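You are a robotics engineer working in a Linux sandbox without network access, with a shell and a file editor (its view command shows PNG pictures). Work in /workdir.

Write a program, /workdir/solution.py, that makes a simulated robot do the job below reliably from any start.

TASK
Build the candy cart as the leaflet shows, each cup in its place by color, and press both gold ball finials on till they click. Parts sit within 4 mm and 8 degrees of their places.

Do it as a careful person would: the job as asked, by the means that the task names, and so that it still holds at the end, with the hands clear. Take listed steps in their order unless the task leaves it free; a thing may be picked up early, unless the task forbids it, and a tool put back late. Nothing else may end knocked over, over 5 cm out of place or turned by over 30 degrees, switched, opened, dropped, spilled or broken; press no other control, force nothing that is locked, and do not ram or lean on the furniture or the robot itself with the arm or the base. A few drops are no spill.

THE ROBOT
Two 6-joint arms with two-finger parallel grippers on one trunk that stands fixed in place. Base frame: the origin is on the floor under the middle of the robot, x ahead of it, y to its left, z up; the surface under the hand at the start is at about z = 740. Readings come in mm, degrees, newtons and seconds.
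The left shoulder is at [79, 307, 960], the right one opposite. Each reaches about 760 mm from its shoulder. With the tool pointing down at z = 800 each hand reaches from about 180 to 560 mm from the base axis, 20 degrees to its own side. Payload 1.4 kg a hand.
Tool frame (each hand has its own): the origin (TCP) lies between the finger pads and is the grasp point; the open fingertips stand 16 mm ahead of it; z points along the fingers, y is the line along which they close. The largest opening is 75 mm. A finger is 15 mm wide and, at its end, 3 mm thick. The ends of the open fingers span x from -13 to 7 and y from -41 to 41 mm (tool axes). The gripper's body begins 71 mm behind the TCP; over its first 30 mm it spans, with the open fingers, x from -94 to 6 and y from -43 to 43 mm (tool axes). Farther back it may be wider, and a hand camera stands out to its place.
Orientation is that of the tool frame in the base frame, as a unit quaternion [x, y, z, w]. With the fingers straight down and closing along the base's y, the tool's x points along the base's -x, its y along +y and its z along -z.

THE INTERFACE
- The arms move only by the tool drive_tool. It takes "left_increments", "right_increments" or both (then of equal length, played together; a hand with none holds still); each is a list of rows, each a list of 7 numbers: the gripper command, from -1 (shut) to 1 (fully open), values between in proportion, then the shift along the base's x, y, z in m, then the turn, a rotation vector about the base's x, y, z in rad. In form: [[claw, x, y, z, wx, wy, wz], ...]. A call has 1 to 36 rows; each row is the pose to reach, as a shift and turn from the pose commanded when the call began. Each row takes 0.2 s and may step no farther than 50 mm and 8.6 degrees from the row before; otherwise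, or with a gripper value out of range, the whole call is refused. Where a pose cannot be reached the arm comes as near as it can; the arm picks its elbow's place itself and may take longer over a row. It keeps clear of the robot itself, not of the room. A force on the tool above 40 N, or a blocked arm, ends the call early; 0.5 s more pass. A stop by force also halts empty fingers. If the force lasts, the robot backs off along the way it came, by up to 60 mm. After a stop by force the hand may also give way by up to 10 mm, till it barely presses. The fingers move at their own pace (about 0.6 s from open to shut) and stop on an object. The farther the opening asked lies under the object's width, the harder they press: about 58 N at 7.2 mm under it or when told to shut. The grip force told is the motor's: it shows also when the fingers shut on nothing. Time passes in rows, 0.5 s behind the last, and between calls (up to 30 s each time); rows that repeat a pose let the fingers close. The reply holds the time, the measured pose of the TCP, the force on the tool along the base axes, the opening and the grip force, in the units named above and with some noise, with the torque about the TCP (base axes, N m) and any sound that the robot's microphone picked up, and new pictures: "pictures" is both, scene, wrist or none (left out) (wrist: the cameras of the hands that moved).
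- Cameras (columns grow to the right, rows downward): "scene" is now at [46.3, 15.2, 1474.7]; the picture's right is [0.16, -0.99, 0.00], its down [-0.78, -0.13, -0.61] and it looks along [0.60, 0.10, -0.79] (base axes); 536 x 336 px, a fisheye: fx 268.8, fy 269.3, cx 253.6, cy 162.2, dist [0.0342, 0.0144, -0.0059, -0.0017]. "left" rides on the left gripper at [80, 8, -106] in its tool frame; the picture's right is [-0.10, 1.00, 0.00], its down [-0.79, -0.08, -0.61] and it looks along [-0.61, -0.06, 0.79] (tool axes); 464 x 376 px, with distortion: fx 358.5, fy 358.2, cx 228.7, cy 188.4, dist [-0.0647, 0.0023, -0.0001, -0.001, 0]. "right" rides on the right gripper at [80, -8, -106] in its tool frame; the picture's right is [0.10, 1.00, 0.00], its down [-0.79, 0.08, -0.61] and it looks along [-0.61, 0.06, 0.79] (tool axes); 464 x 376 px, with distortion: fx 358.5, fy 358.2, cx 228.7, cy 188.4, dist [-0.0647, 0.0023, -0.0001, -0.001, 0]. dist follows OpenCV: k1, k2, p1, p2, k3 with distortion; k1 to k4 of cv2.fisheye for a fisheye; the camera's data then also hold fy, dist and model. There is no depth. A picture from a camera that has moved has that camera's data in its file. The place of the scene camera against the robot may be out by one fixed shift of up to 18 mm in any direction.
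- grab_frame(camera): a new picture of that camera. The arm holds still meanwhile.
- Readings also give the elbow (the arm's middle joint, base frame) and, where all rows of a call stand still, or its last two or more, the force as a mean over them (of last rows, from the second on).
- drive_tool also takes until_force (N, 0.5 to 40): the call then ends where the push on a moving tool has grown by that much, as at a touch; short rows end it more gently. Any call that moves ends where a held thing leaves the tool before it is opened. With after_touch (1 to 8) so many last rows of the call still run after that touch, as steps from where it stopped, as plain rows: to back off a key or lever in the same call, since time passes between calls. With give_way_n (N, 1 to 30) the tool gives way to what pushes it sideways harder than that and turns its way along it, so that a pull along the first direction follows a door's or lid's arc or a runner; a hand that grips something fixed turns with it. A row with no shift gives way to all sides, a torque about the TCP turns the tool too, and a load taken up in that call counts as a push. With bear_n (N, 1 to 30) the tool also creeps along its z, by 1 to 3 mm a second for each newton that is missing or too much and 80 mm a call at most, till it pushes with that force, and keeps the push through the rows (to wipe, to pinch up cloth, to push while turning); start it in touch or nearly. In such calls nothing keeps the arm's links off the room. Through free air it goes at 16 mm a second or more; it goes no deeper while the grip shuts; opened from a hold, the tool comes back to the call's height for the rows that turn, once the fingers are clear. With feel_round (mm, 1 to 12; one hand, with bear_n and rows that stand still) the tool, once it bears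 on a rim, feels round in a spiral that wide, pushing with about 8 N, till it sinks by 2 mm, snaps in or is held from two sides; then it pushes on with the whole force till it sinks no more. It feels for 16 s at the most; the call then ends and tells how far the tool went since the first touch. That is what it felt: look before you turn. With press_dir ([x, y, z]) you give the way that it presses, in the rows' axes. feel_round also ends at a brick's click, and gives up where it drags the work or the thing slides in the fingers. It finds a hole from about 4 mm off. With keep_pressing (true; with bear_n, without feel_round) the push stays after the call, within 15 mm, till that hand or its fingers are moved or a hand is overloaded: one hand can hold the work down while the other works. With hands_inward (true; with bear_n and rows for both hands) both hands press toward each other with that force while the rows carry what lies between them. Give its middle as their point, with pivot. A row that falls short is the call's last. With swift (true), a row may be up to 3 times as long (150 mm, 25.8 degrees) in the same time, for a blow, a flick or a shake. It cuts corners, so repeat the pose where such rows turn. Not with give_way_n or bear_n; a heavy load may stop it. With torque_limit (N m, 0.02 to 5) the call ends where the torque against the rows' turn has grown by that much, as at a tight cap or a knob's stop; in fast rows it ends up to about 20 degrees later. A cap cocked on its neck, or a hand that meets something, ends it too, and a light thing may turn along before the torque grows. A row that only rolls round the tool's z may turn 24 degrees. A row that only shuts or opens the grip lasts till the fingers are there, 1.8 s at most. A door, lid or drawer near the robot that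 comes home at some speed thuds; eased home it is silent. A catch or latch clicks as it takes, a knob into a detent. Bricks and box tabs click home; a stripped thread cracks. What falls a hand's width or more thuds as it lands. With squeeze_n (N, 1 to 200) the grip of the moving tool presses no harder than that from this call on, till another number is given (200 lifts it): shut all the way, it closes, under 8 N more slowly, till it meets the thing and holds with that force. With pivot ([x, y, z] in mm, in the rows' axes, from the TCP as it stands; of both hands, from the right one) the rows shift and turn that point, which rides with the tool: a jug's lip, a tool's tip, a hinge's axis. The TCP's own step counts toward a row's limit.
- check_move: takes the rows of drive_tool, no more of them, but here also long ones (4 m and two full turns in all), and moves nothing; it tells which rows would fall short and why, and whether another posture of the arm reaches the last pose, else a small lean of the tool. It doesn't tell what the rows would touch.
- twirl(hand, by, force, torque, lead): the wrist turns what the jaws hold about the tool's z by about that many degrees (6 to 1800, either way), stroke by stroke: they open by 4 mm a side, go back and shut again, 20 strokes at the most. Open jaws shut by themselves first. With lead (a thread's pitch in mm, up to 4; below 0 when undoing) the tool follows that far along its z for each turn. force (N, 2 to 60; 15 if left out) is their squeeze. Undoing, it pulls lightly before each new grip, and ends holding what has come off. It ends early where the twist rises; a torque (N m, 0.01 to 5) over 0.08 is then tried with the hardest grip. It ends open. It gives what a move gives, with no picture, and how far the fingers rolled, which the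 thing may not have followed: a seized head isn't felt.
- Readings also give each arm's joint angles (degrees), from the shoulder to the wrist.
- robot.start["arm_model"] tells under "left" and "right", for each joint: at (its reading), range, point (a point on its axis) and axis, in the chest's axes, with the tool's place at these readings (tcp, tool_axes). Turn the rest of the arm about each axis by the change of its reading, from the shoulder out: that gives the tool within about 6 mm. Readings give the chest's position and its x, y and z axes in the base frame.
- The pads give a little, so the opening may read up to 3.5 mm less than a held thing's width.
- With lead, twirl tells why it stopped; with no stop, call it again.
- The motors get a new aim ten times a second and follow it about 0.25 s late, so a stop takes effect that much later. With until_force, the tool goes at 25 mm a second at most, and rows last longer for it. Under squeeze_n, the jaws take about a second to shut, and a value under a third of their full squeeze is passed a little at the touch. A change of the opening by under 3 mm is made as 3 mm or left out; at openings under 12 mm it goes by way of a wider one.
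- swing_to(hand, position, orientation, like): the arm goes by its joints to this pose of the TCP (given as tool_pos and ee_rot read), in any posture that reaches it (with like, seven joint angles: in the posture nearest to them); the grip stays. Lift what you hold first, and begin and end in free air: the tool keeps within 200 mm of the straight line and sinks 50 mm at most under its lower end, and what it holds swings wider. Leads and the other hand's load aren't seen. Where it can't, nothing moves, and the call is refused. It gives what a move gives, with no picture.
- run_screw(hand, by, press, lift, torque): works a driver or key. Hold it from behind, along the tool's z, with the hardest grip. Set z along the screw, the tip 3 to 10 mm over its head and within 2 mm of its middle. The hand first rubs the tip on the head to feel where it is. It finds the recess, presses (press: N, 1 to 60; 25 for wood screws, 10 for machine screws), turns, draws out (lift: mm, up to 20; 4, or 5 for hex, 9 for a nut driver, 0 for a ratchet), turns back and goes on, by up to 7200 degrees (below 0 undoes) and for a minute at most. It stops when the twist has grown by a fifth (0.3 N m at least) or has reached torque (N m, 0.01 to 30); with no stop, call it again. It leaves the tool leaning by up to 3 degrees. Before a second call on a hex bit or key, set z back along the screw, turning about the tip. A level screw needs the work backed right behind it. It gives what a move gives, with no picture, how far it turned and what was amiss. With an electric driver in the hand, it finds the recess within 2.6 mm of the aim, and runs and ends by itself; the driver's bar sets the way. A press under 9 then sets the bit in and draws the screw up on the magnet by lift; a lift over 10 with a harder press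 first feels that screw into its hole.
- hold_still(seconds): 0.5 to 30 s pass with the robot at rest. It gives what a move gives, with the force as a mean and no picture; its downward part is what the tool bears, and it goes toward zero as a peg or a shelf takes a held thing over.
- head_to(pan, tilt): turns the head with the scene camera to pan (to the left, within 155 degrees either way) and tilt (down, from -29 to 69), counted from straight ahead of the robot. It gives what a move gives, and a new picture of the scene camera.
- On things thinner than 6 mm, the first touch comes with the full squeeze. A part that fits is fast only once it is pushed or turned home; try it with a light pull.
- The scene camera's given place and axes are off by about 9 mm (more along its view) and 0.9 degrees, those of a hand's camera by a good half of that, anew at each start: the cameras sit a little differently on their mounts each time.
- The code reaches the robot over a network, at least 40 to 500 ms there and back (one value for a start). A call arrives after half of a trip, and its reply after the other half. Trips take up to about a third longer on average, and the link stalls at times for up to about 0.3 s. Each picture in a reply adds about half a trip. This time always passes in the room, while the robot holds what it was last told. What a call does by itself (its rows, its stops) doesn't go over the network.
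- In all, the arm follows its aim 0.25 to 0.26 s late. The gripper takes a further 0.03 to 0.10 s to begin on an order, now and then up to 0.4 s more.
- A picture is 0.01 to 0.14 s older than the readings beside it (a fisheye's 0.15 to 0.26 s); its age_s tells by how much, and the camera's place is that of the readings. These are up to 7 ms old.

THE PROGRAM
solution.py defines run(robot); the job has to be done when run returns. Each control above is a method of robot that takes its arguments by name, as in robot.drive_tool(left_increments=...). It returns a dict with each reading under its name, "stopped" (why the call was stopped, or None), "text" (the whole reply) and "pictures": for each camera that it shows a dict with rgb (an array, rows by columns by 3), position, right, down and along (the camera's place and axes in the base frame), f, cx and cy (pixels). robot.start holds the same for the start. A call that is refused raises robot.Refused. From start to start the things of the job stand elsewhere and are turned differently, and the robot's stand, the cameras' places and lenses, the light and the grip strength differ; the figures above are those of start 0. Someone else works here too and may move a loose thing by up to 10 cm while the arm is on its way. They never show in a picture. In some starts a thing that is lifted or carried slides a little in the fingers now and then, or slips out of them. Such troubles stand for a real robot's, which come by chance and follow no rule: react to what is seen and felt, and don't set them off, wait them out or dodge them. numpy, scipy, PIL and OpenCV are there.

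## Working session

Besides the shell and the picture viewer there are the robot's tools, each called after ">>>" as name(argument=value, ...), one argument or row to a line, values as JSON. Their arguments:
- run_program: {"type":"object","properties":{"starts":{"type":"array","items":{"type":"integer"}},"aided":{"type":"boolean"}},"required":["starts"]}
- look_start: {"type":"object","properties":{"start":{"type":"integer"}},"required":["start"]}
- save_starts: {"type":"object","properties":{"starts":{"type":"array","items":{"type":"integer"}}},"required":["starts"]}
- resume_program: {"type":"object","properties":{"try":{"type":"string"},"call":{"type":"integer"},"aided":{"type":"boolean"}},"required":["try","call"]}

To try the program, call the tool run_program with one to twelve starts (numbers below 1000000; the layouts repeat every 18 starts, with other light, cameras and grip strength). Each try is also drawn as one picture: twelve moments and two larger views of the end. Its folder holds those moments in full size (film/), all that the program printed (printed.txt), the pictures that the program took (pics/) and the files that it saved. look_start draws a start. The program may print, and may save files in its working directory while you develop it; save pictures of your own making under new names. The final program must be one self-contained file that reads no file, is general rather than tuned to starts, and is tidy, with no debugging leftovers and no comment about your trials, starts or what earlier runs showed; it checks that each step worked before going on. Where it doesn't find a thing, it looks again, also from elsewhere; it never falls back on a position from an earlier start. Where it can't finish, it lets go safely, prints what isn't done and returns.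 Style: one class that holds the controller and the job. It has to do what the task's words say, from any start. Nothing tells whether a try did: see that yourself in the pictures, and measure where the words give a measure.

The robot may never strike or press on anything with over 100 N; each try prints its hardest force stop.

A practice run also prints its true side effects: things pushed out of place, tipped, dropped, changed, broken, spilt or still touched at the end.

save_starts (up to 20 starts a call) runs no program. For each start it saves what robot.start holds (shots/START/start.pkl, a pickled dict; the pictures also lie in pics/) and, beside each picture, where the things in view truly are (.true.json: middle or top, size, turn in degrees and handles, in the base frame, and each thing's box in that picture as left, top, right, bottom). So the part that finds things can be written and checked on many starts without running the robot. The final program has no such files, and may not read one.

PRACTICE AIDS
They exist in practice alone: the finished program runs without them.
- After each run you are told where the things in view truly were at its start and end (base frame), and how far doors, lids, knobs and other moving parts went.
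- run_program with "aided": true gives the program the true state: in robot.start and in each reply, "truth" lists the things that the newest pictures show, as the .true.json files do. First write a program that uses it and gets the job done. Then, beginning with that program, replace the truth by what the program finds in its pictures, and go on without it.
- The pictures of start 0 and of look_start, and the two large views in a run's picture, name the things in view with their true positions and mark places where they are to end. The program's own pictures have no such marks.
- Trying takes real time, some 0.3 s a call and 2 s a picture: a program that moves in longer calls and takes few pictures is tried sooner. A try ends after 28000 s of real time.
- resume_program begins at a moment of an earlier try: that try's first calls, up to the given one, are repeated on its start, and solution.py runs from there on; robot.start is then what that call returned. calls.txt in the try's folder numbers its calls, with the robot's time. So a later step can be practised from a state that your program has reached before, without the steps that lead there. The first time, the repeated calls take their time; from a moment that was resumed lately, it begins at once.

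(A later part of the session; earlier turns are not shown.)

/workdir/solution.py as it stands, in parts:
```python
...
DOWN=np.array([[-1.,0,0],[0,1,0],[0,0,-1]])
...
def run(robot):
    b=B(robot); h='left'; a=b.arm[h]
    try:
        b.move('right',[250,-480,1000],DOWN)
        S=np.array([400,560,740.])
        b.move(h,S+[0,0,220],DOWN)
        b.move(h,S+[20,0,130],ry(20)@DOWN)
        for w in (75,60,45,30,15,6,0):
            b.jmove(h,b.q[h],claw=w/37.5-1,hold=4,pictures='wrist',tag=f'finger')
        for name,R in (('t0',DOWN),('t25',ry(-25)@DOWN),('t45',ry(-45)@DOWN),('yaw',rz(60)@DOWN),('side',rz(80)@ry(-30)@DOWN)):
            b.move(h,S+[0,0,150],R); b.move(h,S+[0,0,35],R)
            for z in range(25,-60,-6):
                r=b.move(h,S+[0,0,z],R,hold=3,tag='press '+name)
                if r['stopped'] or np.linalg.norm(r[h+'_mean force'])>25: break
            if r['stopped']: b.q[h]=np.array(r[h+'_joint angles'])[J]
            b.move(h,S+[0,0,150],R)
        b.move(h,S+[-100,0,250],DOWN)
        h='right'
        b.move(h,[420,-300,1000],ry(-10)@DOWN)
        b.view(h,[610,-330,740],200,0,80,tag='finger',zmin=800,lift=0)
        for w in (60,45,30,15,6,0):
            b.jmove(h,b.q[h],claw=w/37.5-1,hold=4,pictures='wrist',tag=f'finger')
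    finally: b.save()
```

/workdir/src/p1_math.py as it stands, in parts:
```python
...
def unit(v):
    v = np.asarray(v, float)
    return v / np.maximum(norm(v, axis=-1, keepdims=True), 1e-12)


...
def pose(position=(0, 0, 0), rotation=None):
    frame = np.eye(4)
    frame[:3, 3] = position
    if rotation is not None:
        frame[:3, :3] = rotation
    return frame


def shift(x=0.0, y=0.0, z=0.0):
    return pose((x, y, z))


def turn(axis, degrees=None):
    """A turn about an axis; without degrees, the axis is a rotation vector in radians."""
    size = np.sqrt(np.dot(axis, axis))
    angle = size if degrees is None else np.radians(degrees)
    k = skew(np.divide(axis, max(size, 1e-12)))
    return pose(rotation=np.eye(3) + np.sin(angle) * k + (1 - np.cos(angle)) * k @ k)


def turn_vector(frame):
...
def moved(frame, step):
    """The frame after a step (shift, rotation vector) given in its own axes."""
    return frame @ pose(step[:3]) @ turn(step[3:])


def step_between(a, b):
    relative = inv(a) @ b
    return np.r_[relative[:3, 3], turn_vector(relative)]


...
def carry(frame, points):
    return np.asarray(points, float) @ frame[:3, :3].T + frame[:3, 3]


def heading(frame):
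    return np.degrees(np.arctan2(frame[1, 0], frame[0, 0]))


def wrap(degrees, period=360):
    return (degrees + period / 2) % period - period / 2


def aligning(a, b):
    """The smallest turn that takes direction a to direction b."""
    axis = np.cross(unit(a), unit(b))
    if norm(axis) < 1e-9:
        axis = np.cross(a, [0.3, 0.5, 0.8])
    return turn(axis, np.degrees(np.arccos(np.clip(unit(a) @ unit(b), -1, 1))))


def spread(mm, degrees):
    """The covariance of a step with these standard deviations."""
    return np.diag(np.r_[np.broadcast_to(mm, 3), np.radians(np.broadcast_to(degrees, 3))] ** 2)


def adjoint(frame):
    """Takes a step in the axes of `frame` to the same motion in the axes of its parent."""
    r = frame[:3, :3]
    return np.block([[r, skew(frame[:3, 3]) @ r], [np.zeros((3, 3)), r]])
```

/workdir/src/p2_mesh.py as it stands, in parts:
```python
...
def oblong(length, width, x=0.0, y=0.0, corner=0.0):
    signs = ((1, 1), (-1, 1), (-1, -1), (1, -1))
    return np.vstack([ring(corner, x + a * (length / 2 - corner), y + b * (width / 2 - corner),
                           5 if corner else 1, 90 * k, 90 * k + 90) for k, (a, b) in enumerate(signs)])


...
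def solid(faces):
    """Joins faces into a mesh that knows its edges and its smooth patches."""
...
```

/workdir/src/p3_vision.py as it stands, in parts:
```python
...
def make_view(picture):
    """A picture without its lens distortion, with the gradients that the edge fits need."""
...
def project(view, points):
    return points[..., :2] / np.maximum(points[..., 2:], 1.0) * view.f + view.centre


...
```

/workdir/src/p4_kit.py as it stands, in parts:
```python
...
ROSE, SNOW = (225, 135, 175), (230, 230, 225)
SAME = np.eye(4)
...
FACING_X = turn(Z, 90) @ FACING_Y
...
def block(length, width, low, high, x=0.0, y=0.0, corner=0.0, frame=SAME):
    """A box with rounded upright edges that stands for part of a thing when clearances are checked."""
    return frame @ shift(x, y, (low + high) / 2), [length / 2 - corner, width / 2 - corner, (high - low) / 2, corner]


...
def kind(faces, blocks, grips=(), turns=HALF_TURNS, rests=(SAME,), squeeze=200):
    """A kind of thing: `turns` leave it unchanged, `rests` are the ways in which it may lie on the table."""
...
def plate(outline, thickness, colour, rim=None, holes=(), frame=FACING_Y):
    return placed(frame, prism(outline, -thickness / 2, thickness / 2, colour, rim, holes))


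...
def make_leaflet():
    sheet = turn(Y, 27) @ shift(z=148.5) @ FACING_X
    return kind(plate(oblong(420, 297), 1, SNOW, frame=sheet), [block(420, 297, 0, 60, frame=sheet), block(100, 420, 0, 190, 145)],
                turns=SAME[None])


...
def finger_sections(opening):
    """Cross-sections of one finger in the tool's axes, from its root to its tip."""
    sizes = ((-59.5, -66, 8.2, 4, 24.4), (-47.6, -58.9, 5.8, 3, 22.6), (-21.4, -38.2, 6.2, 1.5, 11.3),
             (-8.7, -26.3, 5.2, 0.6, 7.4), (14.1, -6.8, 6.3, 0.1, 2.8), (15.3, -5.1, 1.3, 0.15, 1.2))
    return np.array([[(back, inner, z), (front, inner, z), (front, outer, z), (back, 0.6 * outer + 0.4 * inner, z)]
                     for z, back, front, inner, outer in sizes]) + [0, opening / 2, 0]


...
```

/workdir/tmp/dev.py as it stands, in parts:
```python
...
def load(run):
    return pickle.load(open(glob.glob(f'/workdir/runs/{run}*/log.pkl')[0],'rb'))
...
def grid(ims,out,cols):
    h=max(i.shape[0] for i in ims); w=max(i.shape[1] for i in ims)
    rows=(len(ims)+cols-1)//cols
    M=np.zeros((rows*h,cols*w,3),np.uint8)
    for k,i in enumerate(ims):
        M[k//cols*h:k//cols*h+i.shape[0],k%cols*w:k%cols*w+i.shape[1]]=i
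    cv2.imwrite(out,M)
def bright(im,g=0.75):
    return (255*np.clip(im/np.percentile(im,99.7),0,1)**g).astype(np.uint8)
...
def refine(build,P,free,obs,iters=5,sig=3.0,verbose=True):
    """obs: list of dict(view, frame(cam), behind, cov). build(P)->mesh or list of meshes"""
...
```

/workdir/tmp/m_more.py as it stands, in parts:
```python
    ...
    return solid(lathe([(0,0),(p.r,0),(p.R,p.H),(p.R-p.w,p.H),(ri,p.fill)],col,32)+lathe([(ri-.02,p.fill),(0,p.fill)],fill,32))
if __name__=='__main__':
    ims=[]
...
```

View /workdir/tmp/a.png

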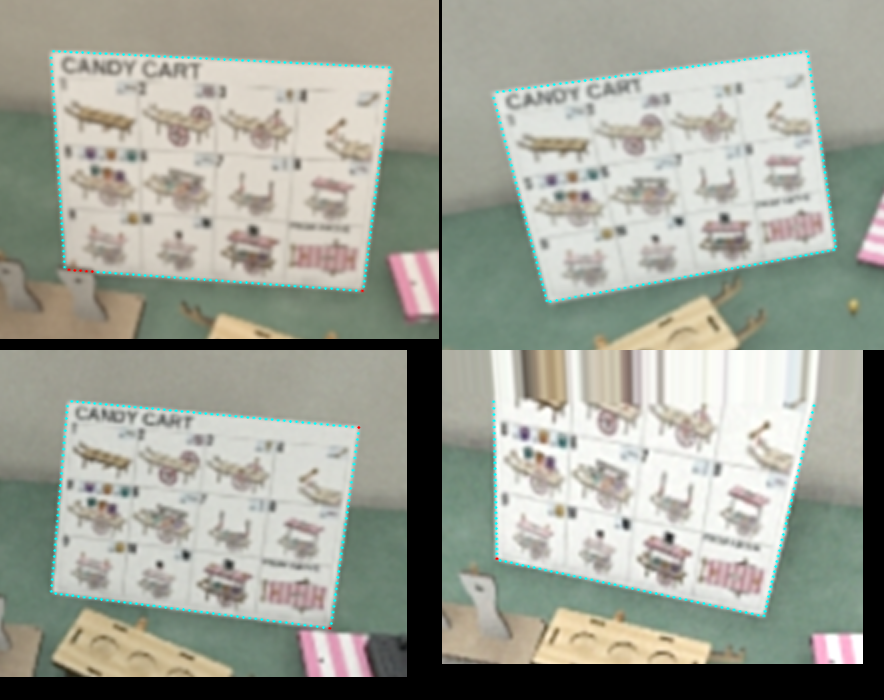

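```bash
cd /workdir/tmp; cat > t.py <<'E'
from dev import *
def leaf(P):
    sheet=turn(Y,P['a']/5)@shift(z=P['h']/2)@FACING_X
    return solid(plate(oblong(P['w'],P['h']),1,SNOW,frame=sheet))
P=dict(a=27*5,h=310,w=438); obs=[]
for s in (0,1,3,4,6,7,8,9,11,12,13,16):
    st=pickle.load(open(f'../shots/{s}/start.pkl','rb')); v=make_view(st['pictures']['scene']); v.cam='scene'
    best=None; m=leaf(P); C=spread((40,40,8),(1,1,10))
    for x in range(520,800,60):
      for y in (-50,30,110,200):
          r=fit(v,[(m,SAME)],inv(v.frame)@shift(x,y,740),C,search=20)
          if best is None or r.score>best.score: best=r
    W=v.frame@best.frame; print(s,round(best.score,2),W[:3,3],heading(W))
    if best.score>.75: obs.append(dict(view=v,frame=best.frame,guess=inv(v.frame)@shift(W[0,3],W[1,3],740)@turn(Z,heading(W)),cov=C))
P=refine(leaf,P,['a','h','w'],obs,iters=8,sig=40); print(P['a']/5)
for o in obs: W=o['view'].frame@o['frame']; print(W[:3,3],heading(W))
E
time python3 t.py; python3 - <<'E'
import pickle,glob
st,log=pickle.load(open(glob.glob('/workdir/runs/010*/log.pkl')[0],'rb'))
print([k for k in st])
E
```

```text
0 0.85 [547.33 133.63 729.77] 3.6920621822542214
1 0.89 [648.3    8.74 739.52] -9.731847287489323
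3 0.84 [723.81  89.44 737.06] -4.679583696537197
4 0.45 [658.92 138.39 725.43] -1.0260600180383275
6 0.83 [704.06  74.4  742.37] -0.6886346840096912
7 0.86 [714.67 115.29 708.89] 7.57822061996594
8 0.87 [738.18 107.13 724.79] 6.2820839029255815
9 0.88 [746.39  70.78 734.59] -4.173986045566156
11 0.84 [633.39 130.35 733.05] 5.529367495303666
12 0.85 [731.84 -60.82 741.18] -1.3909211638841366
13 0.62 [685.27  89.37 728.08] -7.818789559361237
16 0.6 [735.54 143.67 756.31] -2.292280108016657
scores [0.88 0.92 0.89 0.9  0.92 0.92 0.92 0.88 0.91]
a=150.11(2.12) h=308.21(1.11) w=430.77(1.60)
30.02121556788636
[541.28 131.35 737.  ] 4.698100489160937
[640.92   8.16 746.76] -8.873705756261552
[715.93  87.69 744.33] -3.2580548088077514
[696.23  72.69 749.92] 0.42334242698936275
[706.01 113.56 716.74] 7.95282832351558
[729.39 105.23 732.21] 6.941424664525788
[738.92  68.73 741.09] -2.5691369450688666
[626.5  128.43 739.96] 6.006994044369147
[723.41 -59.7  749.37] -1.9022123254660825
['stopped', 'text', 't', 'left_tool_pos', 'left_ee_rot', 'left_ft_force', 'left_wrist_torque', 'left_width', 'left_grip_force', 'left_joint angles', 'left_elbow', 'right_tool_pos', 'right_ee_rot', 'right_ft_force', 'right_wrist_torque', 'right_width', 'right_grip_force', 'right_joint angles', 'right_elbow', 'chest position', 'chest axes', 'head pan, tilt', 'pictures', 'arm_model']
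real	0m9.115s
user	0m8.982s
sys	0m0.207s
```

```bash
cd /workdir; python3 - <<'E'
import re
s=open('src/p4_kit.py').read()
s=s.replace('''    sheet = turn(Y, 27) @ shift(z=148.5) @ FACING_X
    return kind(plate(oblong(420, 297), 1, SNOW, frame=sheet), [block(420, 297, 0, 60, frame=sheet), block(100, 420, 0, 190, 145)],
                turns=SAME[None])''','''    sheet = turn(Y, 30) @ shift(z=153.5) @ FACING_X
    return kind(plate(oblong(429, 307), 1, SNOW, frame=sheet), [block(435, 312, -3, 60, frame=sheet), block(100, 435, 0, 190, 150)],
                turns=SAME[None])''')
s=s.replace('''[length / 2 - corner, width / 2 - corner, (high - low) / 2, corner]''','''[length / 2 - corner, width / 2 - corner, (high - low) / 2, corner, 0]''')
open('src/p4_kit.py','w').write(s)
E
cat > src/p5_arm.py <<'E'
# ---------------------------------------------------------------- the arms

HANDS = ("left", "right")
JOINTS = [0, 1, 3, 4, 5, 6]
FAR = 60.0


def chain(mounts, postures):
    """The frames of the six links and of the tool, for each row of joint angles."""
    frames, frame = [], SAME
    for mount, angles in zip(mounts, np.radians(np.atleast_2d(postures)).T):
        spin = np.tile(SAME, (len(angles), 1, 1))
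        spin[:, 0, 0] = spin[:, 1, 1] = np.cos(angles)
        spin[:, 1, 0], spin[:, 0, 1] = np.sin(angles), -np.sin(angles)
        frame = frame @ mount @ spin
        frames.append(frame)
    return np.stack(frames + [frame @ mounts[6]], 1)


def bends(arm, tools):
    """The six angles by which an arm of the drawn size is bent when its tool is at these frames."""
    wrist = tools[:, :3, :3] @ arm.wrist + tools[:, :3, 3] - arm.foot
    swing = np.arctan2(wrist[:, 1], wrist[:, 0])
    outward = np.c_[np.cos(swing), np.sin(swing), np.zeros(len(swing))]
    across, along = tools[:, :3, 0], tools[:, :3, 2]
    pitch = np.arctan2((along * outward).sum(1), -along[:, 2])
    side = np.arcsin(np.clip(outward[:, 0] * along[:, 1] - outward[:, 1] * along[:, 0], -1, 1))
    inward = -np.cos(pitch)[:, None] * outward - np.sin(pitch)[:, None] * Z
    roll = np.arctan2((across * np.cross(along, inward)).sum(1), (across * inward).sum(1))
    offset, upper, fore, link = arm.lengths
    out, up = norm(wrist[:, :2], axis=1) - offset - link * np.sin(pitch), wrist[:, 2] + link * np.cos(pitch)
    span = np.hypot(out, up)
    elbow = np.arccos(np.clip((upper ** 2 + fore ** 2 - span ** 2) / (2 * upper * fore), -1, 1))
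    shoulder = np.arctan2(up, out) + np.arccos(np.clip((upper ** 2 + span ** 2 - fore ** 2) / (2 * upper * span), -1, 1))
    return np.degrees(np.c_[swing, shoulder, elbow, pitch - shoulder - elbow, side, roll])


def solve(arm, mounts, tools):
    """Joint angles for these tool frames, and how many degrees they keep from the joints' ends (below 0: out of reach)."""
    aims = tools = np.reshape(tools, (-1, 4, 4))
    middle = arm.limits.mean(1)
    for _ in range(4):
        postures = wrap(arm.start + arm.signs * (bends(arm, aims) - arm.bent) - middle) + middle
        miss = inv(chain(mounts, postures)[:, 6]) @ tools
        aims = aims @ miss
    room = np.minimum(postures - arm.limits[:, 0], arm.limits[:, 1] - postures).min(1)
    return postures, np.where(norm(miss[:, :3, 3], axis=1) < 1, room, -99)


def make_arm(start, hand):
    """An arm's chain of mounts, and balls that enclose it as (link, place on the link, radius)."""
    model, chest = start["arm_model"][hand], pose(start["chest position"], np.transpose(start["chest axes"]))
    posture, points = np.array(model["at"])[JOINTS], carry(chest, model["point"])[JOINTS]
    axes = unit(np.array(model["axis"])[JOINTS] @ chest[:3, :3].T)
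    tool = chest @ pose(model["tcp"], Rotation.from_matrix(np.transpose(model["tool_axes"])).as_matrix())
    links = [pose(point) @ aligning(Z, axis) for point, axis in zip(points, axes)]
    mounts = [inv(a) @ b @ turn(Z, -angle) for a, b, angle in zip([SAME] + links, links + [tool], [*posture, 0])]
    _, shoulder, elbow, knuckle, motor, housing = points
    wrist, foot = housing + axes[5] * (axes[5] @ (motor - housing)), np.r_[points[0, :2], shoulder[2]]
    arm = SimpleNamespace(mounts=mounts, start=posture, limits=np.array(model["range"])[JOINTS], foot=foot,
                          wrist=carry(inv(tool), wrist), lengths=norm(np.diff([foot, shoulder, elbow, knuckle, wrist], axis=0), axis=1))
    arm.bent = bends(arm, tool[None])[0]
    arm.signs = np.sign(np.diag(wrap(bends(arm, chain(mounts, posture + np.eye(6))[:, 6]) - arm.bent)))
    rise = np.cross(unit(knuckle - elbow), axes[2])
    balls = [(1, shoulder + part * (elbow - shoulder), 46) for part in np.linspace(0, 1, 6)]
    balls += [(2, elbow + part * (knuckle - elbow) + 50 * (1 - part) * rise, 42) for part in np.linspace(0, 1, 7)]
    balls += [(3, wrist + 1.3 * (motor - wrist), 42), (3, (knuckle + motor) / 2, 42), (3, wrist, 40)]
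    arm.balls = [(link, carry(inv(links[link]), point), radius) for link, point, radius in balls]
    arm.balls += [(6, (x, y, -80), 22) for x in (-76, -44, -12) for y in (-32, 0, 32)]
    arm.balls += [(6, (-44, 0, -135), 36), (6, (-44, 0, -108), 36), (6, (5, 0, -128), 14), (6, (30, 0, -124), 14),
                  (6, (55, 0, -120), 15), (6, (86, 0, -114), 27)]
    return arm


def finger_points(opening):
    """Points over both fingers, close enough together that no part of the kit slips between them."""
    sections = finger_sections(opening)[::-1]
    points = []
    for z in (15.3, 14, 10, 5, 0, -6, -12, -19, -27, -36, -46, -58):
        corners = np.array([[np.interp(-z, -sections[:, 0, 2], values) for values in corner.T] for corner in sections.transpose(1, 0, 2)])
        count = int(np.ceil((corners[1, 0] - corners[0, 0]) / 9)) + 1
        points += [np.linspace(corners[2], corners[3], count), np.linspace(corners[0], corners[1], count)[::2]]
    points = np.vstack(points)
    return np.vstack([points, points * [1, -1, 1]])


def clearance(points, radii, blocks):
    """For each row of balls, the least distance to any block (FAR at the most)."""
    flat, sizes = points.reshape(-1, 3), np.broadcast_to(radii, points.shape[:2]).ravel()
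    least, low, high = np.full(len(flat), FAR), flat.T - sizes - FAR / 2, flat.T + sizes + FAR / 2
    lowest, highest = low.min(1, initial=1e9), high.max(1, initial=-1e9)
    for frame, (a, b, c, corner, puff) in blocks:
        extent = np.abs(frame[:3, :3]) @ [a + corner, b + corner, c] + puff
        first, last = frame[:3, 3] - extent, frame[:3, 3] + extent
        if (first < highest).all() and (last > lowest).all():
            near = np.flatnonzero((low[2] < last[2]) & (high[1] > first[1]) & (low[1] < last[1]))
            near = near[(high[0, near] > first[0]) & (low[0, near] < last[0])]
            x, y, z = (np.abs((flat[near] - frame[:3, 3]) @ frame[:3, :3]) - [a, b, c]).T
            side = np.hypot(np.maximum(x, 0), np.maximum(y, 0)) + np.minimum(np.maximum(x, y), 0) - corner
            distance = np.hypot(np.maximum(side, 0), np.maximum(z, 0)) + np.minimum(np.maximum(side, z), 0)
            least[near] = np.minimum(least[near], distance - puff - sizes[near])
    return least.reshape(points.shape[:2]).min(1, initial=FAR)


E
cd tmp; cat > t.py <<'E'
from dev import *
ims=[]
for s in (2,5,10,6):
    st=pickle.load(open(f'../shots/{s}/start.pkl','rb')); v=make_view(st['pictures']['scene'])
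    im=np.ascontiguousarray(bright(v.image)[...,::-1])
    for h in HANDS:
        a=make_arm(st,h); F=chain(a.mounts,a.start)[0]
        if s==2:
            print(a.lengths,a.wrist,a.signs,len(finger_points(20)))
            Q=np.random.uniform(a.limits[:,0]*.7+a.limits[:,1]*.3,a.limits[:,0]*.3+a.limits[:,1]*.7,(1000,6)); t=time.time()
            q,room=solve(a,a.mounts,chain(a.mounts,Q)[:,6]); print(time.time()-t,np.percentile(np.abs(q-Q).max(1),[50,90,99]),(room>0).mean())
        for l,p,r in a.balls:
            c=carry(inv(v.frame)@F[l],p); cv2.circle(im,tuple(project(v,c).astype(int)),int(r*v.f/c[2]),(0,255,255),1)
        for p in project(v,carry(inv(v.frame)@F[6],finger_points(75))): cv2.circle(im,tuple(p.astype(int)),0,(0,0,255),1)
    ims.append(im)
grid(ims,'a.png',2)
E
python3 t.py
```

```text
[ 20.   263.97 252.26  73.95] [ -44.07    0.04 -166.37] [-1. -1. -1. -1.  1. -1.] 204
0.006371736526489258 [0. 0. 0.] 1.0
[ 20.05 263.99 252.2   74.  ] [ -44.03   -0.03 -166.27] [ 1. -1. -1. -1. -1.  1.] 204
0.006116151809692383 [0. 0. 0.] 1.0
```

View /workdir/tmp/a.png

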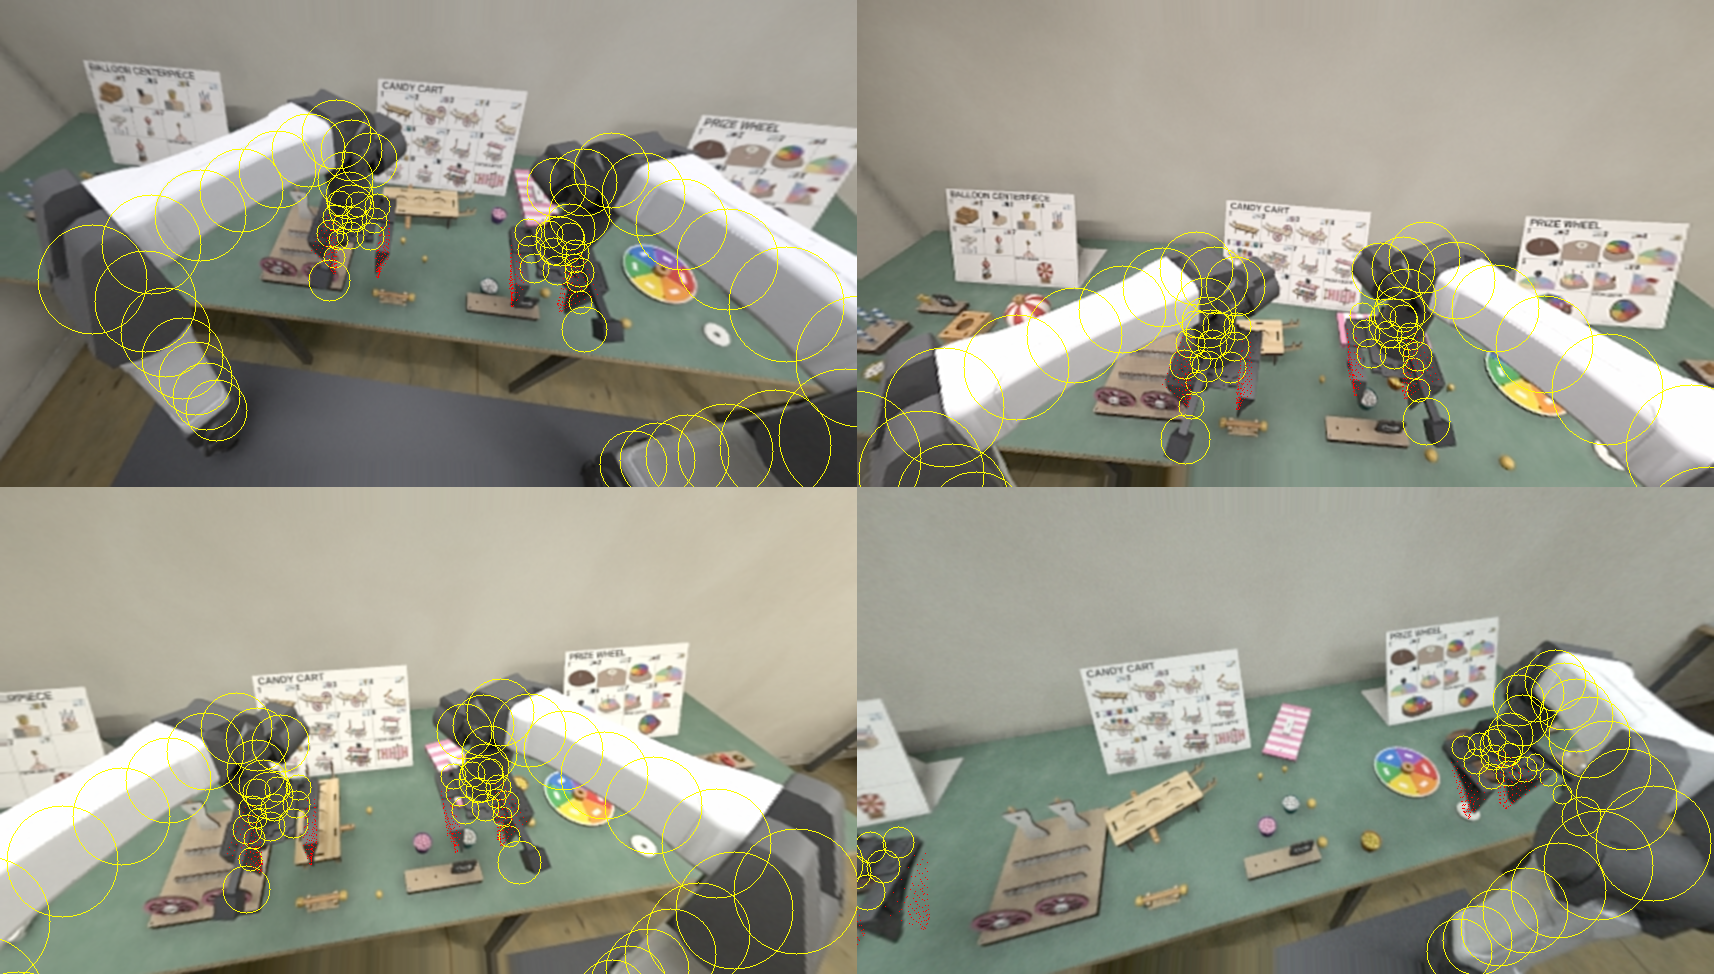

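```bash
cd /workdir/tmp; cat > t.py <<'E'
from dev import *
for run in ('004','005','010'):
  st,log=load(run)
  for h in HANDS:
    a=make_arm(st,h); prev=a.start; D=[]
    for r in log:
        if 'qcmd' not in r: continue
        c=r['qcmd'][h]
        if np.abs(c-prev).max()>3 and not r['stopped']:
            T=pose(r[h+'_tool_pos'],Rotation.from_quat(r[h+'_ee_rot']).as_matrix()); q=solve(a,a.mounts,T)[0][0]
            D.append((c-q,c-prev,q))
        prev=c
    if len(D)<8: continue
    e=np.array([d[0] for d in D]); m=np.array([d[1] for d in D]); print(run,h,len(D))
    for j in range(6):
        p,n=e[e[:,j]>np.median(e[:,j])+0*m[:,j],j],e[e[:,j]<=np.median(e[:,j]),j]
        print('  ',j,np.percentile(e[:,j],[3,15,30,50,70,85,97]))
E
python3 t.py
```

```text
004 left 28
   0 [-0.38 -0.24 -0.12  0.02  0.13  0.17  0.31]
   1 [-1.16 -0.93 -0.37  0.4   0.77  0.85  1.42]
   2 [-1.59 -0.67  0.02  0.41  0.71  0.82  1.53]
   3 [-2.06 -0.76 -0.5  -0.27 -0.01  0.38  0.93]
   4 [-0.74 -0.47 -0.28  0.28  0.38  0.47  0.73]
   5 [-1.13 -0.36 -0.17  0.34  0.41  0.43  0.69]
005 right 13
   0 [-5.33 -3.15 -1.76 -0.63 -0.26  0.12  0.65]
   1 [-2.81 -0.87  0.75  2.08  6.77 10.14 12.14]
   2 [-7.   -6.22 -1.25  1.14  8.68  9.36 10.54]
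   3 [-14.73 -11.69 -10.35  -2.08  -0.48   2.03   6.28]
   4 [-5.32 -1.08 -0.59  0.31  1.19  3.29  8.55]
   5 [-2.79 -2.22 -1.25  0.23 10.99 13.59 16.15]
010 left 84
   0 [-0.43 -0.23 -0.11  0.01  0.13  0.23  0.36]
   1 [-1.08 -0.77 -0.43  0.23  0.44  0.69  1.1 ]
   2 [-1.17 -0.73 -0.48  0.09  0.32  0.53  0.92]
   3 [-0.83 -0.5  -0.37 -0.11  0.12  0.43  0.67]
   4 [-0.73 -0.56 -0.37 -0.14  0.22  0.47  0.71]
   5 [-0.64 -0.47 -0.22 -0.01  0.36  0.47  0.65]
010 right 84
   0 [-0.38 -0.2  -0.06  0.05  0.18  0.27  0.42]
   1 [-1.23 -0.88 -0.66 -0.11  0.6   0.89  1.43]
   2 [-2.1  -1.11 -0.55 -0.03  0.44  0.86  1.46]
   3 [-0.99 -0.58 -0.38 -0.11  0.35  0.63  1.28]
   4 [-0.55 -0.44 -0.21  0.07  0.41  0.53  0.76]
   5 [-0.47 -0.32 -0.1  -0.01  0.19  0.37  0.57]
```

```bash
cd /workdir; python3 - <<'E'
s=open('src/p5_arm.py').read()
s=s.replace("50 * (1 - part) * rise, 42)","60 * (1 - part) * rise, 46)")
s=s.replace('''def clearance(points''','''def carriage_balls(opening):
    return [(6, (x, side * (opening / 2 + 10), -68), 17) for x in (-78, -55, -32, -9) for side in (-1, 1)]


def clearance(points''')
s=s.replace('''def chain(mounts''','''def read_tool(reply, hand):
    return pose(reply[hand + "_tool_pos"], Rotation.from_quat(reply[hand + "_ee_rot"]).as_matrix())


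def chain(mounts''')
open('src/p5_arm.py','w').write(s)
E
cat > src/q1_belief.py <<'E'
# ---------------------------------------------------------------- the job

LINK_DOUBT = [spread(3, (0.8, 0.8, 1))] + [spread(0.5, (0.2, 0.2, offset)) for offset in (1.2, 1.2, 2.5, 2.5, 2.5)]
JOLT = spread(0.8, 0.15)
LAG = np.array([0.22, 0.8, 0.6, 0.45, 0.38, 0.42])


class CartBuilder:
    """Builds the cart.

    Links, cameras and things are nodes of one tree, whose frames a Kalman filter keeps up to date
    from the pictures. So each look both finds things and calibrates the arm that took it.
    """

    def __init__(self, robot):
        self.robot, self.nodes, self.cov = robot, {}, np.zeros((0, 0))
        self.arms = {hand: make_arm(robot.start, hand) for hand in HANDS}
        for hand, arm in self.arms.items():
            for k, doubt in enumerate(LINK_DOUBT):
                self.add((hand, k), (hand, k - 1) if k else None, arm.mounts[k], doubt)
            self.add(hand, (hand, 5), arm.mounts[6], JOLT)
            camera = inv(read_tool(robot.start, hand)) @ make_view(robot.start["pictures"][hand]).frame
            self.add((hand, "camera"), hand, camera, spread(3, 0.5))
            arm.posture, arm.aim, arm.opening, arm.lag = arm.start, arm.start, 75.0, np.array([-LAG, LAG])
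        self.note(robot.start)

    # ------------------------------------------------------------ where things are

    def add(self, name, parent, frame, doubt, kind=None):
        """Enters a node, or starts it afresh."""
        slot = self.nodes[name].slot if name in self.nodes else slice(len(self.cov), len(self.cov) + 6)
        self.cov = np.pad(self.cov, (0, max(slot.stop - len(self.cov), 0)))
        self.cov[slot], self.cov[:, slot] = 0, 0
        self.cov[slot, slot] = doubt
        self.nodes[name] = SimpleNamespace(parent=parent, frame=frame, spin=SAME, slot=slot, kind=kind)

    def things(self):
        return [name for name, node in self.nodes.items() if node.kind]

    def lineage(self, name):
        """The nodes from the room down to this one, each with its frame in the base."""
        if name is None:
            return []
        node = self.nodes[name]
        line = self.lineage(node.parent)
        return line + [(node, (line[-1][1] @ line[-1][0].spin if line else SAME) @ node.frame)]

    def where(self, name, reference=None):
        frame = SAME if name is None else self.lineage(name)[-1][1]
        return frame if reference is None else inv(self.where(reference)) @ frame

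    def sensitivity(self, name, reference):
        """How steps of all nodes move one node against another."""
        rows, back = np.zeros((6, len(self.cov))), inv(self.where(name))
        for sign, end in ((1, name), (-1, reference)):
            for node, frame in self.lineage(end):
                rows[:, node.slot] += sign * adjoint(back @ frame)
        return rows

    def doubt(self, name, reference):
        rows = self.sensitivity(name, reference)
        return rows @ self.cov @ rows.T

    def loosen(self, name, doubt):
        self.cov[self.nodes[name].slot, self.nodes[name].slot] += doubt

    def correct(self, name, reference, frame, noise, left=0.0):
        """Takes in a node's measured frame against another; `left` is the doubt that the measurement left over."""
        before = self.doubt(name, reference) + noise
        gain = self.cov @ self.sensitivity(name, reference).T @ inv(before)
        steps = gain @ step_between(self.where(name, reference), frame)
        self.cov -= gain @ (before - left) @ gain.T
        self.cov = (self.cov + self.cov.T) / 2
        for node in self.nodes.values():
            node.frame = moved(node.frame, steps[node.slot])

    def hand_to(self, name, parent):
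        """From now on the thing goes with this parent."""
        node, change = self.nodes[name], np.eye(len(self.cov))
        change[node.slot] = self.sensitivity(name, parent)
        node.frame, node.parent = self.where(name, parent), parent
        self.cov = change @ self.cov @ change.T

    def note(self, reply):
        """Takes in a reply's readings. What the calibration misses of an arm changes as the arm moves."""
        for hand, arm in self.arms.items():
            posture = solve(arm, arm.mounts, read_tool(reply, hand))[0][0]
            kept, tool = np.exp(-norm(posture - arm.posture) / 60), self.nodes[hand]
            tool.frame = moved(arm.mounts[6], kept * step_between(arm.mounts[6], tool.frame))
            self.cov[tool.slot] *= kept
            self.cov[:, tool.slot] *= kept
            self.loosen(hand, (1 - kept ** 2) * JOLT)
            arm.posture, arm.width = posture, reply[hand + "_width"]
            for k, angle in enumerate(posture):
                self.nodes[hand, k].spin = turn(Z, angle)
        return reply

    def mounts(self, hand):
        return [self.nodes[hand, k].frame for k in range(6)] + [self.nodes[hand].frame]

    def postures(self, hand, tools):
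        return solve(self.arms[hand], self.mounts(hand), tools)

E
cat > src/q2_move.py <<'E'
    # ------------------------------------------------------------ moving an arm

    def divide(self, hand, postures, mm, degrees):
        """The postures after the first, with more between them so that no step is longer than given."""
        tools, fine = chain(self.arms[hand].mounts, postures)[:, 6], []
        for k, (a, b) in enumerate(zip(postures, postures[1:])):
            far, turned = gap(tools[k], tools[k + 1])
            count = int(np.ceil(max(far / mm, turned / degrees, np.abs(b - a).max() / degrees, 0.1)))
            fine += list(np.linspace(a, b, count + 1)[1:])
        return fine

    def send(self, hand, aims, **options):
        """Commands joint angles row by row. Returns the last reply, and whether the arm was held up."""
        arm = self.arms[hand]
        aims = self.divide(hand, [arm.aim] + self.divide(hand, [arm.aim] + list(aims), 46, 8), 49, 8.5)
        for first in range(0, len(aims), 36):
            start, *tools = chain(arm.mounts, [arm.aim] + aims[first:first + 36])[:, 6]
            rows = [[arm.opening / 37.5 - 1, *(tool - start)[:3, 3] / 1000, *turn_vector(tool @ inv(start))] for tool in tools]
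            reply = self.note(self.robot.drive_tool(**{hand + "_increments": rows}, pictures="none", **options))
            reply["halted"] = reply["stopped"] or any("out of reach" in key for key in reply)
            arm.aim = arm.posture if reply["halted"] else aims[first:first + 36][-1]
            if reply["halted"]:
                break
        return reply

    def follow(self, hand, postures, pace=40.0, free=True, **options):
        """Runs through postures, each joint commanded ahead by as much as its friction makes it lag."""
        arm = self.arms[hand]
        aim, last, run, aims = arm.aim, arm.posture, np.zeros(6), []
        for posture in self.divide(hand, [arm.posture] + list(postures), pace, min(7, pace / 4)):
            step = np.where(np.abs(posture - last) > 0.05, posture - last, 0)
            aim = np.where(step != 0, posture + np.where(step > 0, arm.lag[1], arm.lag[0]), aim)
            last, run = last + step, np.where(step * run < 0, step, run + step)
            aims.append(aim)
        reply = self.send(hand, aims + aims[-1:], **options)
        if free and not reply["halted"]:
            sure = np.array([run < -0.5, run > 0.5]) * (0.5 if pace < 10 else 0.15)
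            arm.lag = arm.lag + sure * (np.clip(aim - arm.posture, -4, 4) - arm.lag)
        return reply

    def set_fingers(self, hand, opening, squeeze=200):
        arm = self.arms[hand]
        arm.opening = float(np.clip(opening, 0, 75))
        return self.send(hand, [arm.aim] * (4 if opening else 8), squeeze_n=squeeze)

E
cat > tmp/build.py <<'E'
import glob,sys
src=''.join(open(f).read() for f in sorted(glob.glob('/workdir/src/[pq]*_*.py')))
if len(sys.argv)>1: src+='\n\n'+open(sys.argv[1]).read()
compile(src,'solution.py','exec')
open('/workdir/solution.py','w').write(src); print(len(src.splitlines()),'lines')
E
cat > tmp/x_survey.py <<'E'
def stance(arm, side, swing, reach, height, tilt, lean=0, roll=0):
    return shift(*arm.foot[:2]) @ turn(Z, -side * swing) @ shift(reach, 0, height) @ turn(X, side*lean) @ turn(Y, -tilt) @ DOWN @ turn(Z, side * roll)
SURVEY=[(-60,230,1000,0),(0,230,980,-22,0,0),(5,370,970,-3,-8,20),(42,400,970,0,10,-15),(58,260,980,-20,0,10),(35,170,980,-28,0,-30),(-60,230,1000,0)]
def run(robot):
    import pickle
    b=CartBuilder(robot); log=[]
    try:
        for side,h in ((1,'left'),(-1,'right')):
            q,room=b.postures(h,stance(b.arms[h],side,*SURVEY[0])); b.follow(h,q)
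        log.append(b.note(robot.head_to(pan=0,tilt=55)))
        for side,h in ((1,'left'),(-1,'right')):
            for k,s in enumerate(SURVEY[1:]):
                q,room=b.postures(h,stance(b.arms[h],side,*s)); assert room[0]>0,(s,room)
                b.arms[h].opening=(75,75,60,75,40,75)[k]
                r=b.follow(h,q)
                if r['halted']: print('halted',h,s,r['text'])
                if k<5: log.append(b.note(robot.grab_frame(camera=h)))
    finally:
        pickle.dump((robot.start,log),open('log.pkl','wb'))
E
cat > tmp/mock.py <<'E'
"""kinematic mock of the robot, no pictures"""
import pickle,sys,numpy as np
class Refused(Exception): pass
class Mock:
    Refused=Refused
    def __init__(s,S,start):
        s.S=S; s.start=start; s.arms={h:S['make_arm'](start,h) for h in S['HANDS']}
        s.T={h:S['chain'](a.mounts,a.start)[0,6] for h,a in s.arms.items()}; s.w={h:75. for h in s.T}; s.calls=0; s.rows=0
    def reply(s):
        r={'stopped':None,'text':'','pictures':{},'t':s.rows*.2}
        for h,T in s.T.items():
            r[h+'_tool_pos']=T[:3,3].copy(); r[h+'_ee_rot']=s.S['Rotation'].from_matrix(T[:3,:3]).as_quat(); r[h+'_width']=s.w[h]; r[h+'_ft_force']=[0,0,0]; r[h+'_mean force']=[0,0,0]
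        s.calls+=1; return r
    def drive_tool(s,left_increments=None,right_increments=None,**k):
        for h,rows in (('left',left_increments),('right',right_increments)):
            if rows is None: continue
            assert 1<=len(rows)<=36; T0=s.T[h]; s.rows+=len(rows)
            for row in rows:
                assert -1<=row[0]<=1
                T=s.S['turn'](np.array(row[4:]))@T0; T[:3,3]=T0[:3,3]+np.array(row[1:4])*1000
                d,a=s.S['gap'](s.T[h],T); assert d<=50 and a<=8.6,(d,a)
                s.T[h]=T; s.w[h]=(row[0]+1)*37.5
        return s.reply()
    def head_to(s,**k): return s.reply()
    def grab_frame(s,**k): return s.reply()
    def hold_still(s,**k): return s.reply()
if __name__=='__main__':
    S={}; exec(compile(open('/workdir/solution.py').read(),'/workdir/solution.py','exec'),S)
    for k in sys.argv[1:]:
        m=Mock(S,pickle.load(open(f'/workdir/shots/{k}/start.pkl','rb'))); S['run'](m); print(k,m.calls,m.rows)
E
cd tmp; python3 build.py x_survey.py; python3 mock.py 0 5 6 10 15; rm -f log.pkl
```

```text
858 linesTraceback (most recent call last):
  File "/workdir/tmp/mock.py", line 30, in <module>
    m=Mock(S,pickle.load(open(f'/workdir/shots/{k}/start.pkl','rb'))); S['run'](m); print(k,m.calls,m.rows)
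                                                                       ~~~~~~~~^^^
  File "/workdir/solution.py", line 852, in run
    q,room=b.postures(h,stance(b.arms[h],side,*s)); assert room[0]>0,(s,room)
                                                           ^^^^^^^^^
AssertionError: ((0, 230, 980, -22, 0, 0), array([-5.21644482]))
```

```bash
cd /workdir/tmp; cat > t.py <<'E'
from dev import *
exec(open('x_survey.py').read())
st=pickle.load(open('../shots/0/start.pkl','rb')); a=make_arm(st,'left')
for z in (920,940,960,980,1000):
  for t in (-25,-20,-15,-10,0,10,20):
    rs=np.arange(60,600,10); q,room=solve(a,a.mounts,[stance(a,1,0,r,z,t) for r in rs]); ok=rs[room>2]
    print(z,t,(ok.min(),ok.max()) if len(ok) else None,end=' | ')
  print()
E
python3 t.py | sed 's/np.int64//g'
```

```text
920 -25 ((60), (250)) | 920 -20 ((60), (290)) | 920 -15 ((60), (330)) | 920 -10 ((60), (370)) | 920 0 ((60), (430)) | 920 10 ((60), (490)) | 920 20 ((60), (530)) | 
940 -25 ((60), (210)) | 940 -20 ((60), (260)) | 940 -15 ((60), (300)) | 940 -10 ((60), (340)) | 940 0 ((60), (420)) | 940 10 ((60), (480)) | 940 20 ((60), (520)) | 
960 -25 None | 960 -20 ((80), (210)) | 960 -15 ((70), (260)) | 960 -10 ((60), (310)) | 960 0 ((60), (390)) | 960 10 ((60), (460)) | 960 20 ((60), (510)) | 
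980 -25 None | 980 -20 None | 980 -15 ((160), (170)) | 980 -10 ((110), (270)) | 980 0 ((80), (370)) | 980 10 ((70), (440)) | 980 20 ((60), (500)) | 
1000 -25 None | 1000 -20 None | 1000 -15 None | 1000 -10 None | 1000 0 ((110), (330)) | 1000 10 ((90), (420)) | 1000 20 ((70), (490)) | 
```

```bash
cd /workdir/tmp; sed -i 's/^SURVEY=.*/SURVEY=[(-60,230,990,0),(-5,235,935,-18,0,0),(5,355,970,0,-8,20),(42,365,970,0,10,-15),(62,270,935,-15,0,10),(33,215,935,-18,0,-20),(-60,230,990,0)]/' x_survey.py; python3 build.py x_survey.py; python3 mock.py 0 5 6 10 15; rm -f log.pkl
```

```text
858 lines
0 25 133
5 25 142
6 25 132
10 25 140
15 25 132
```

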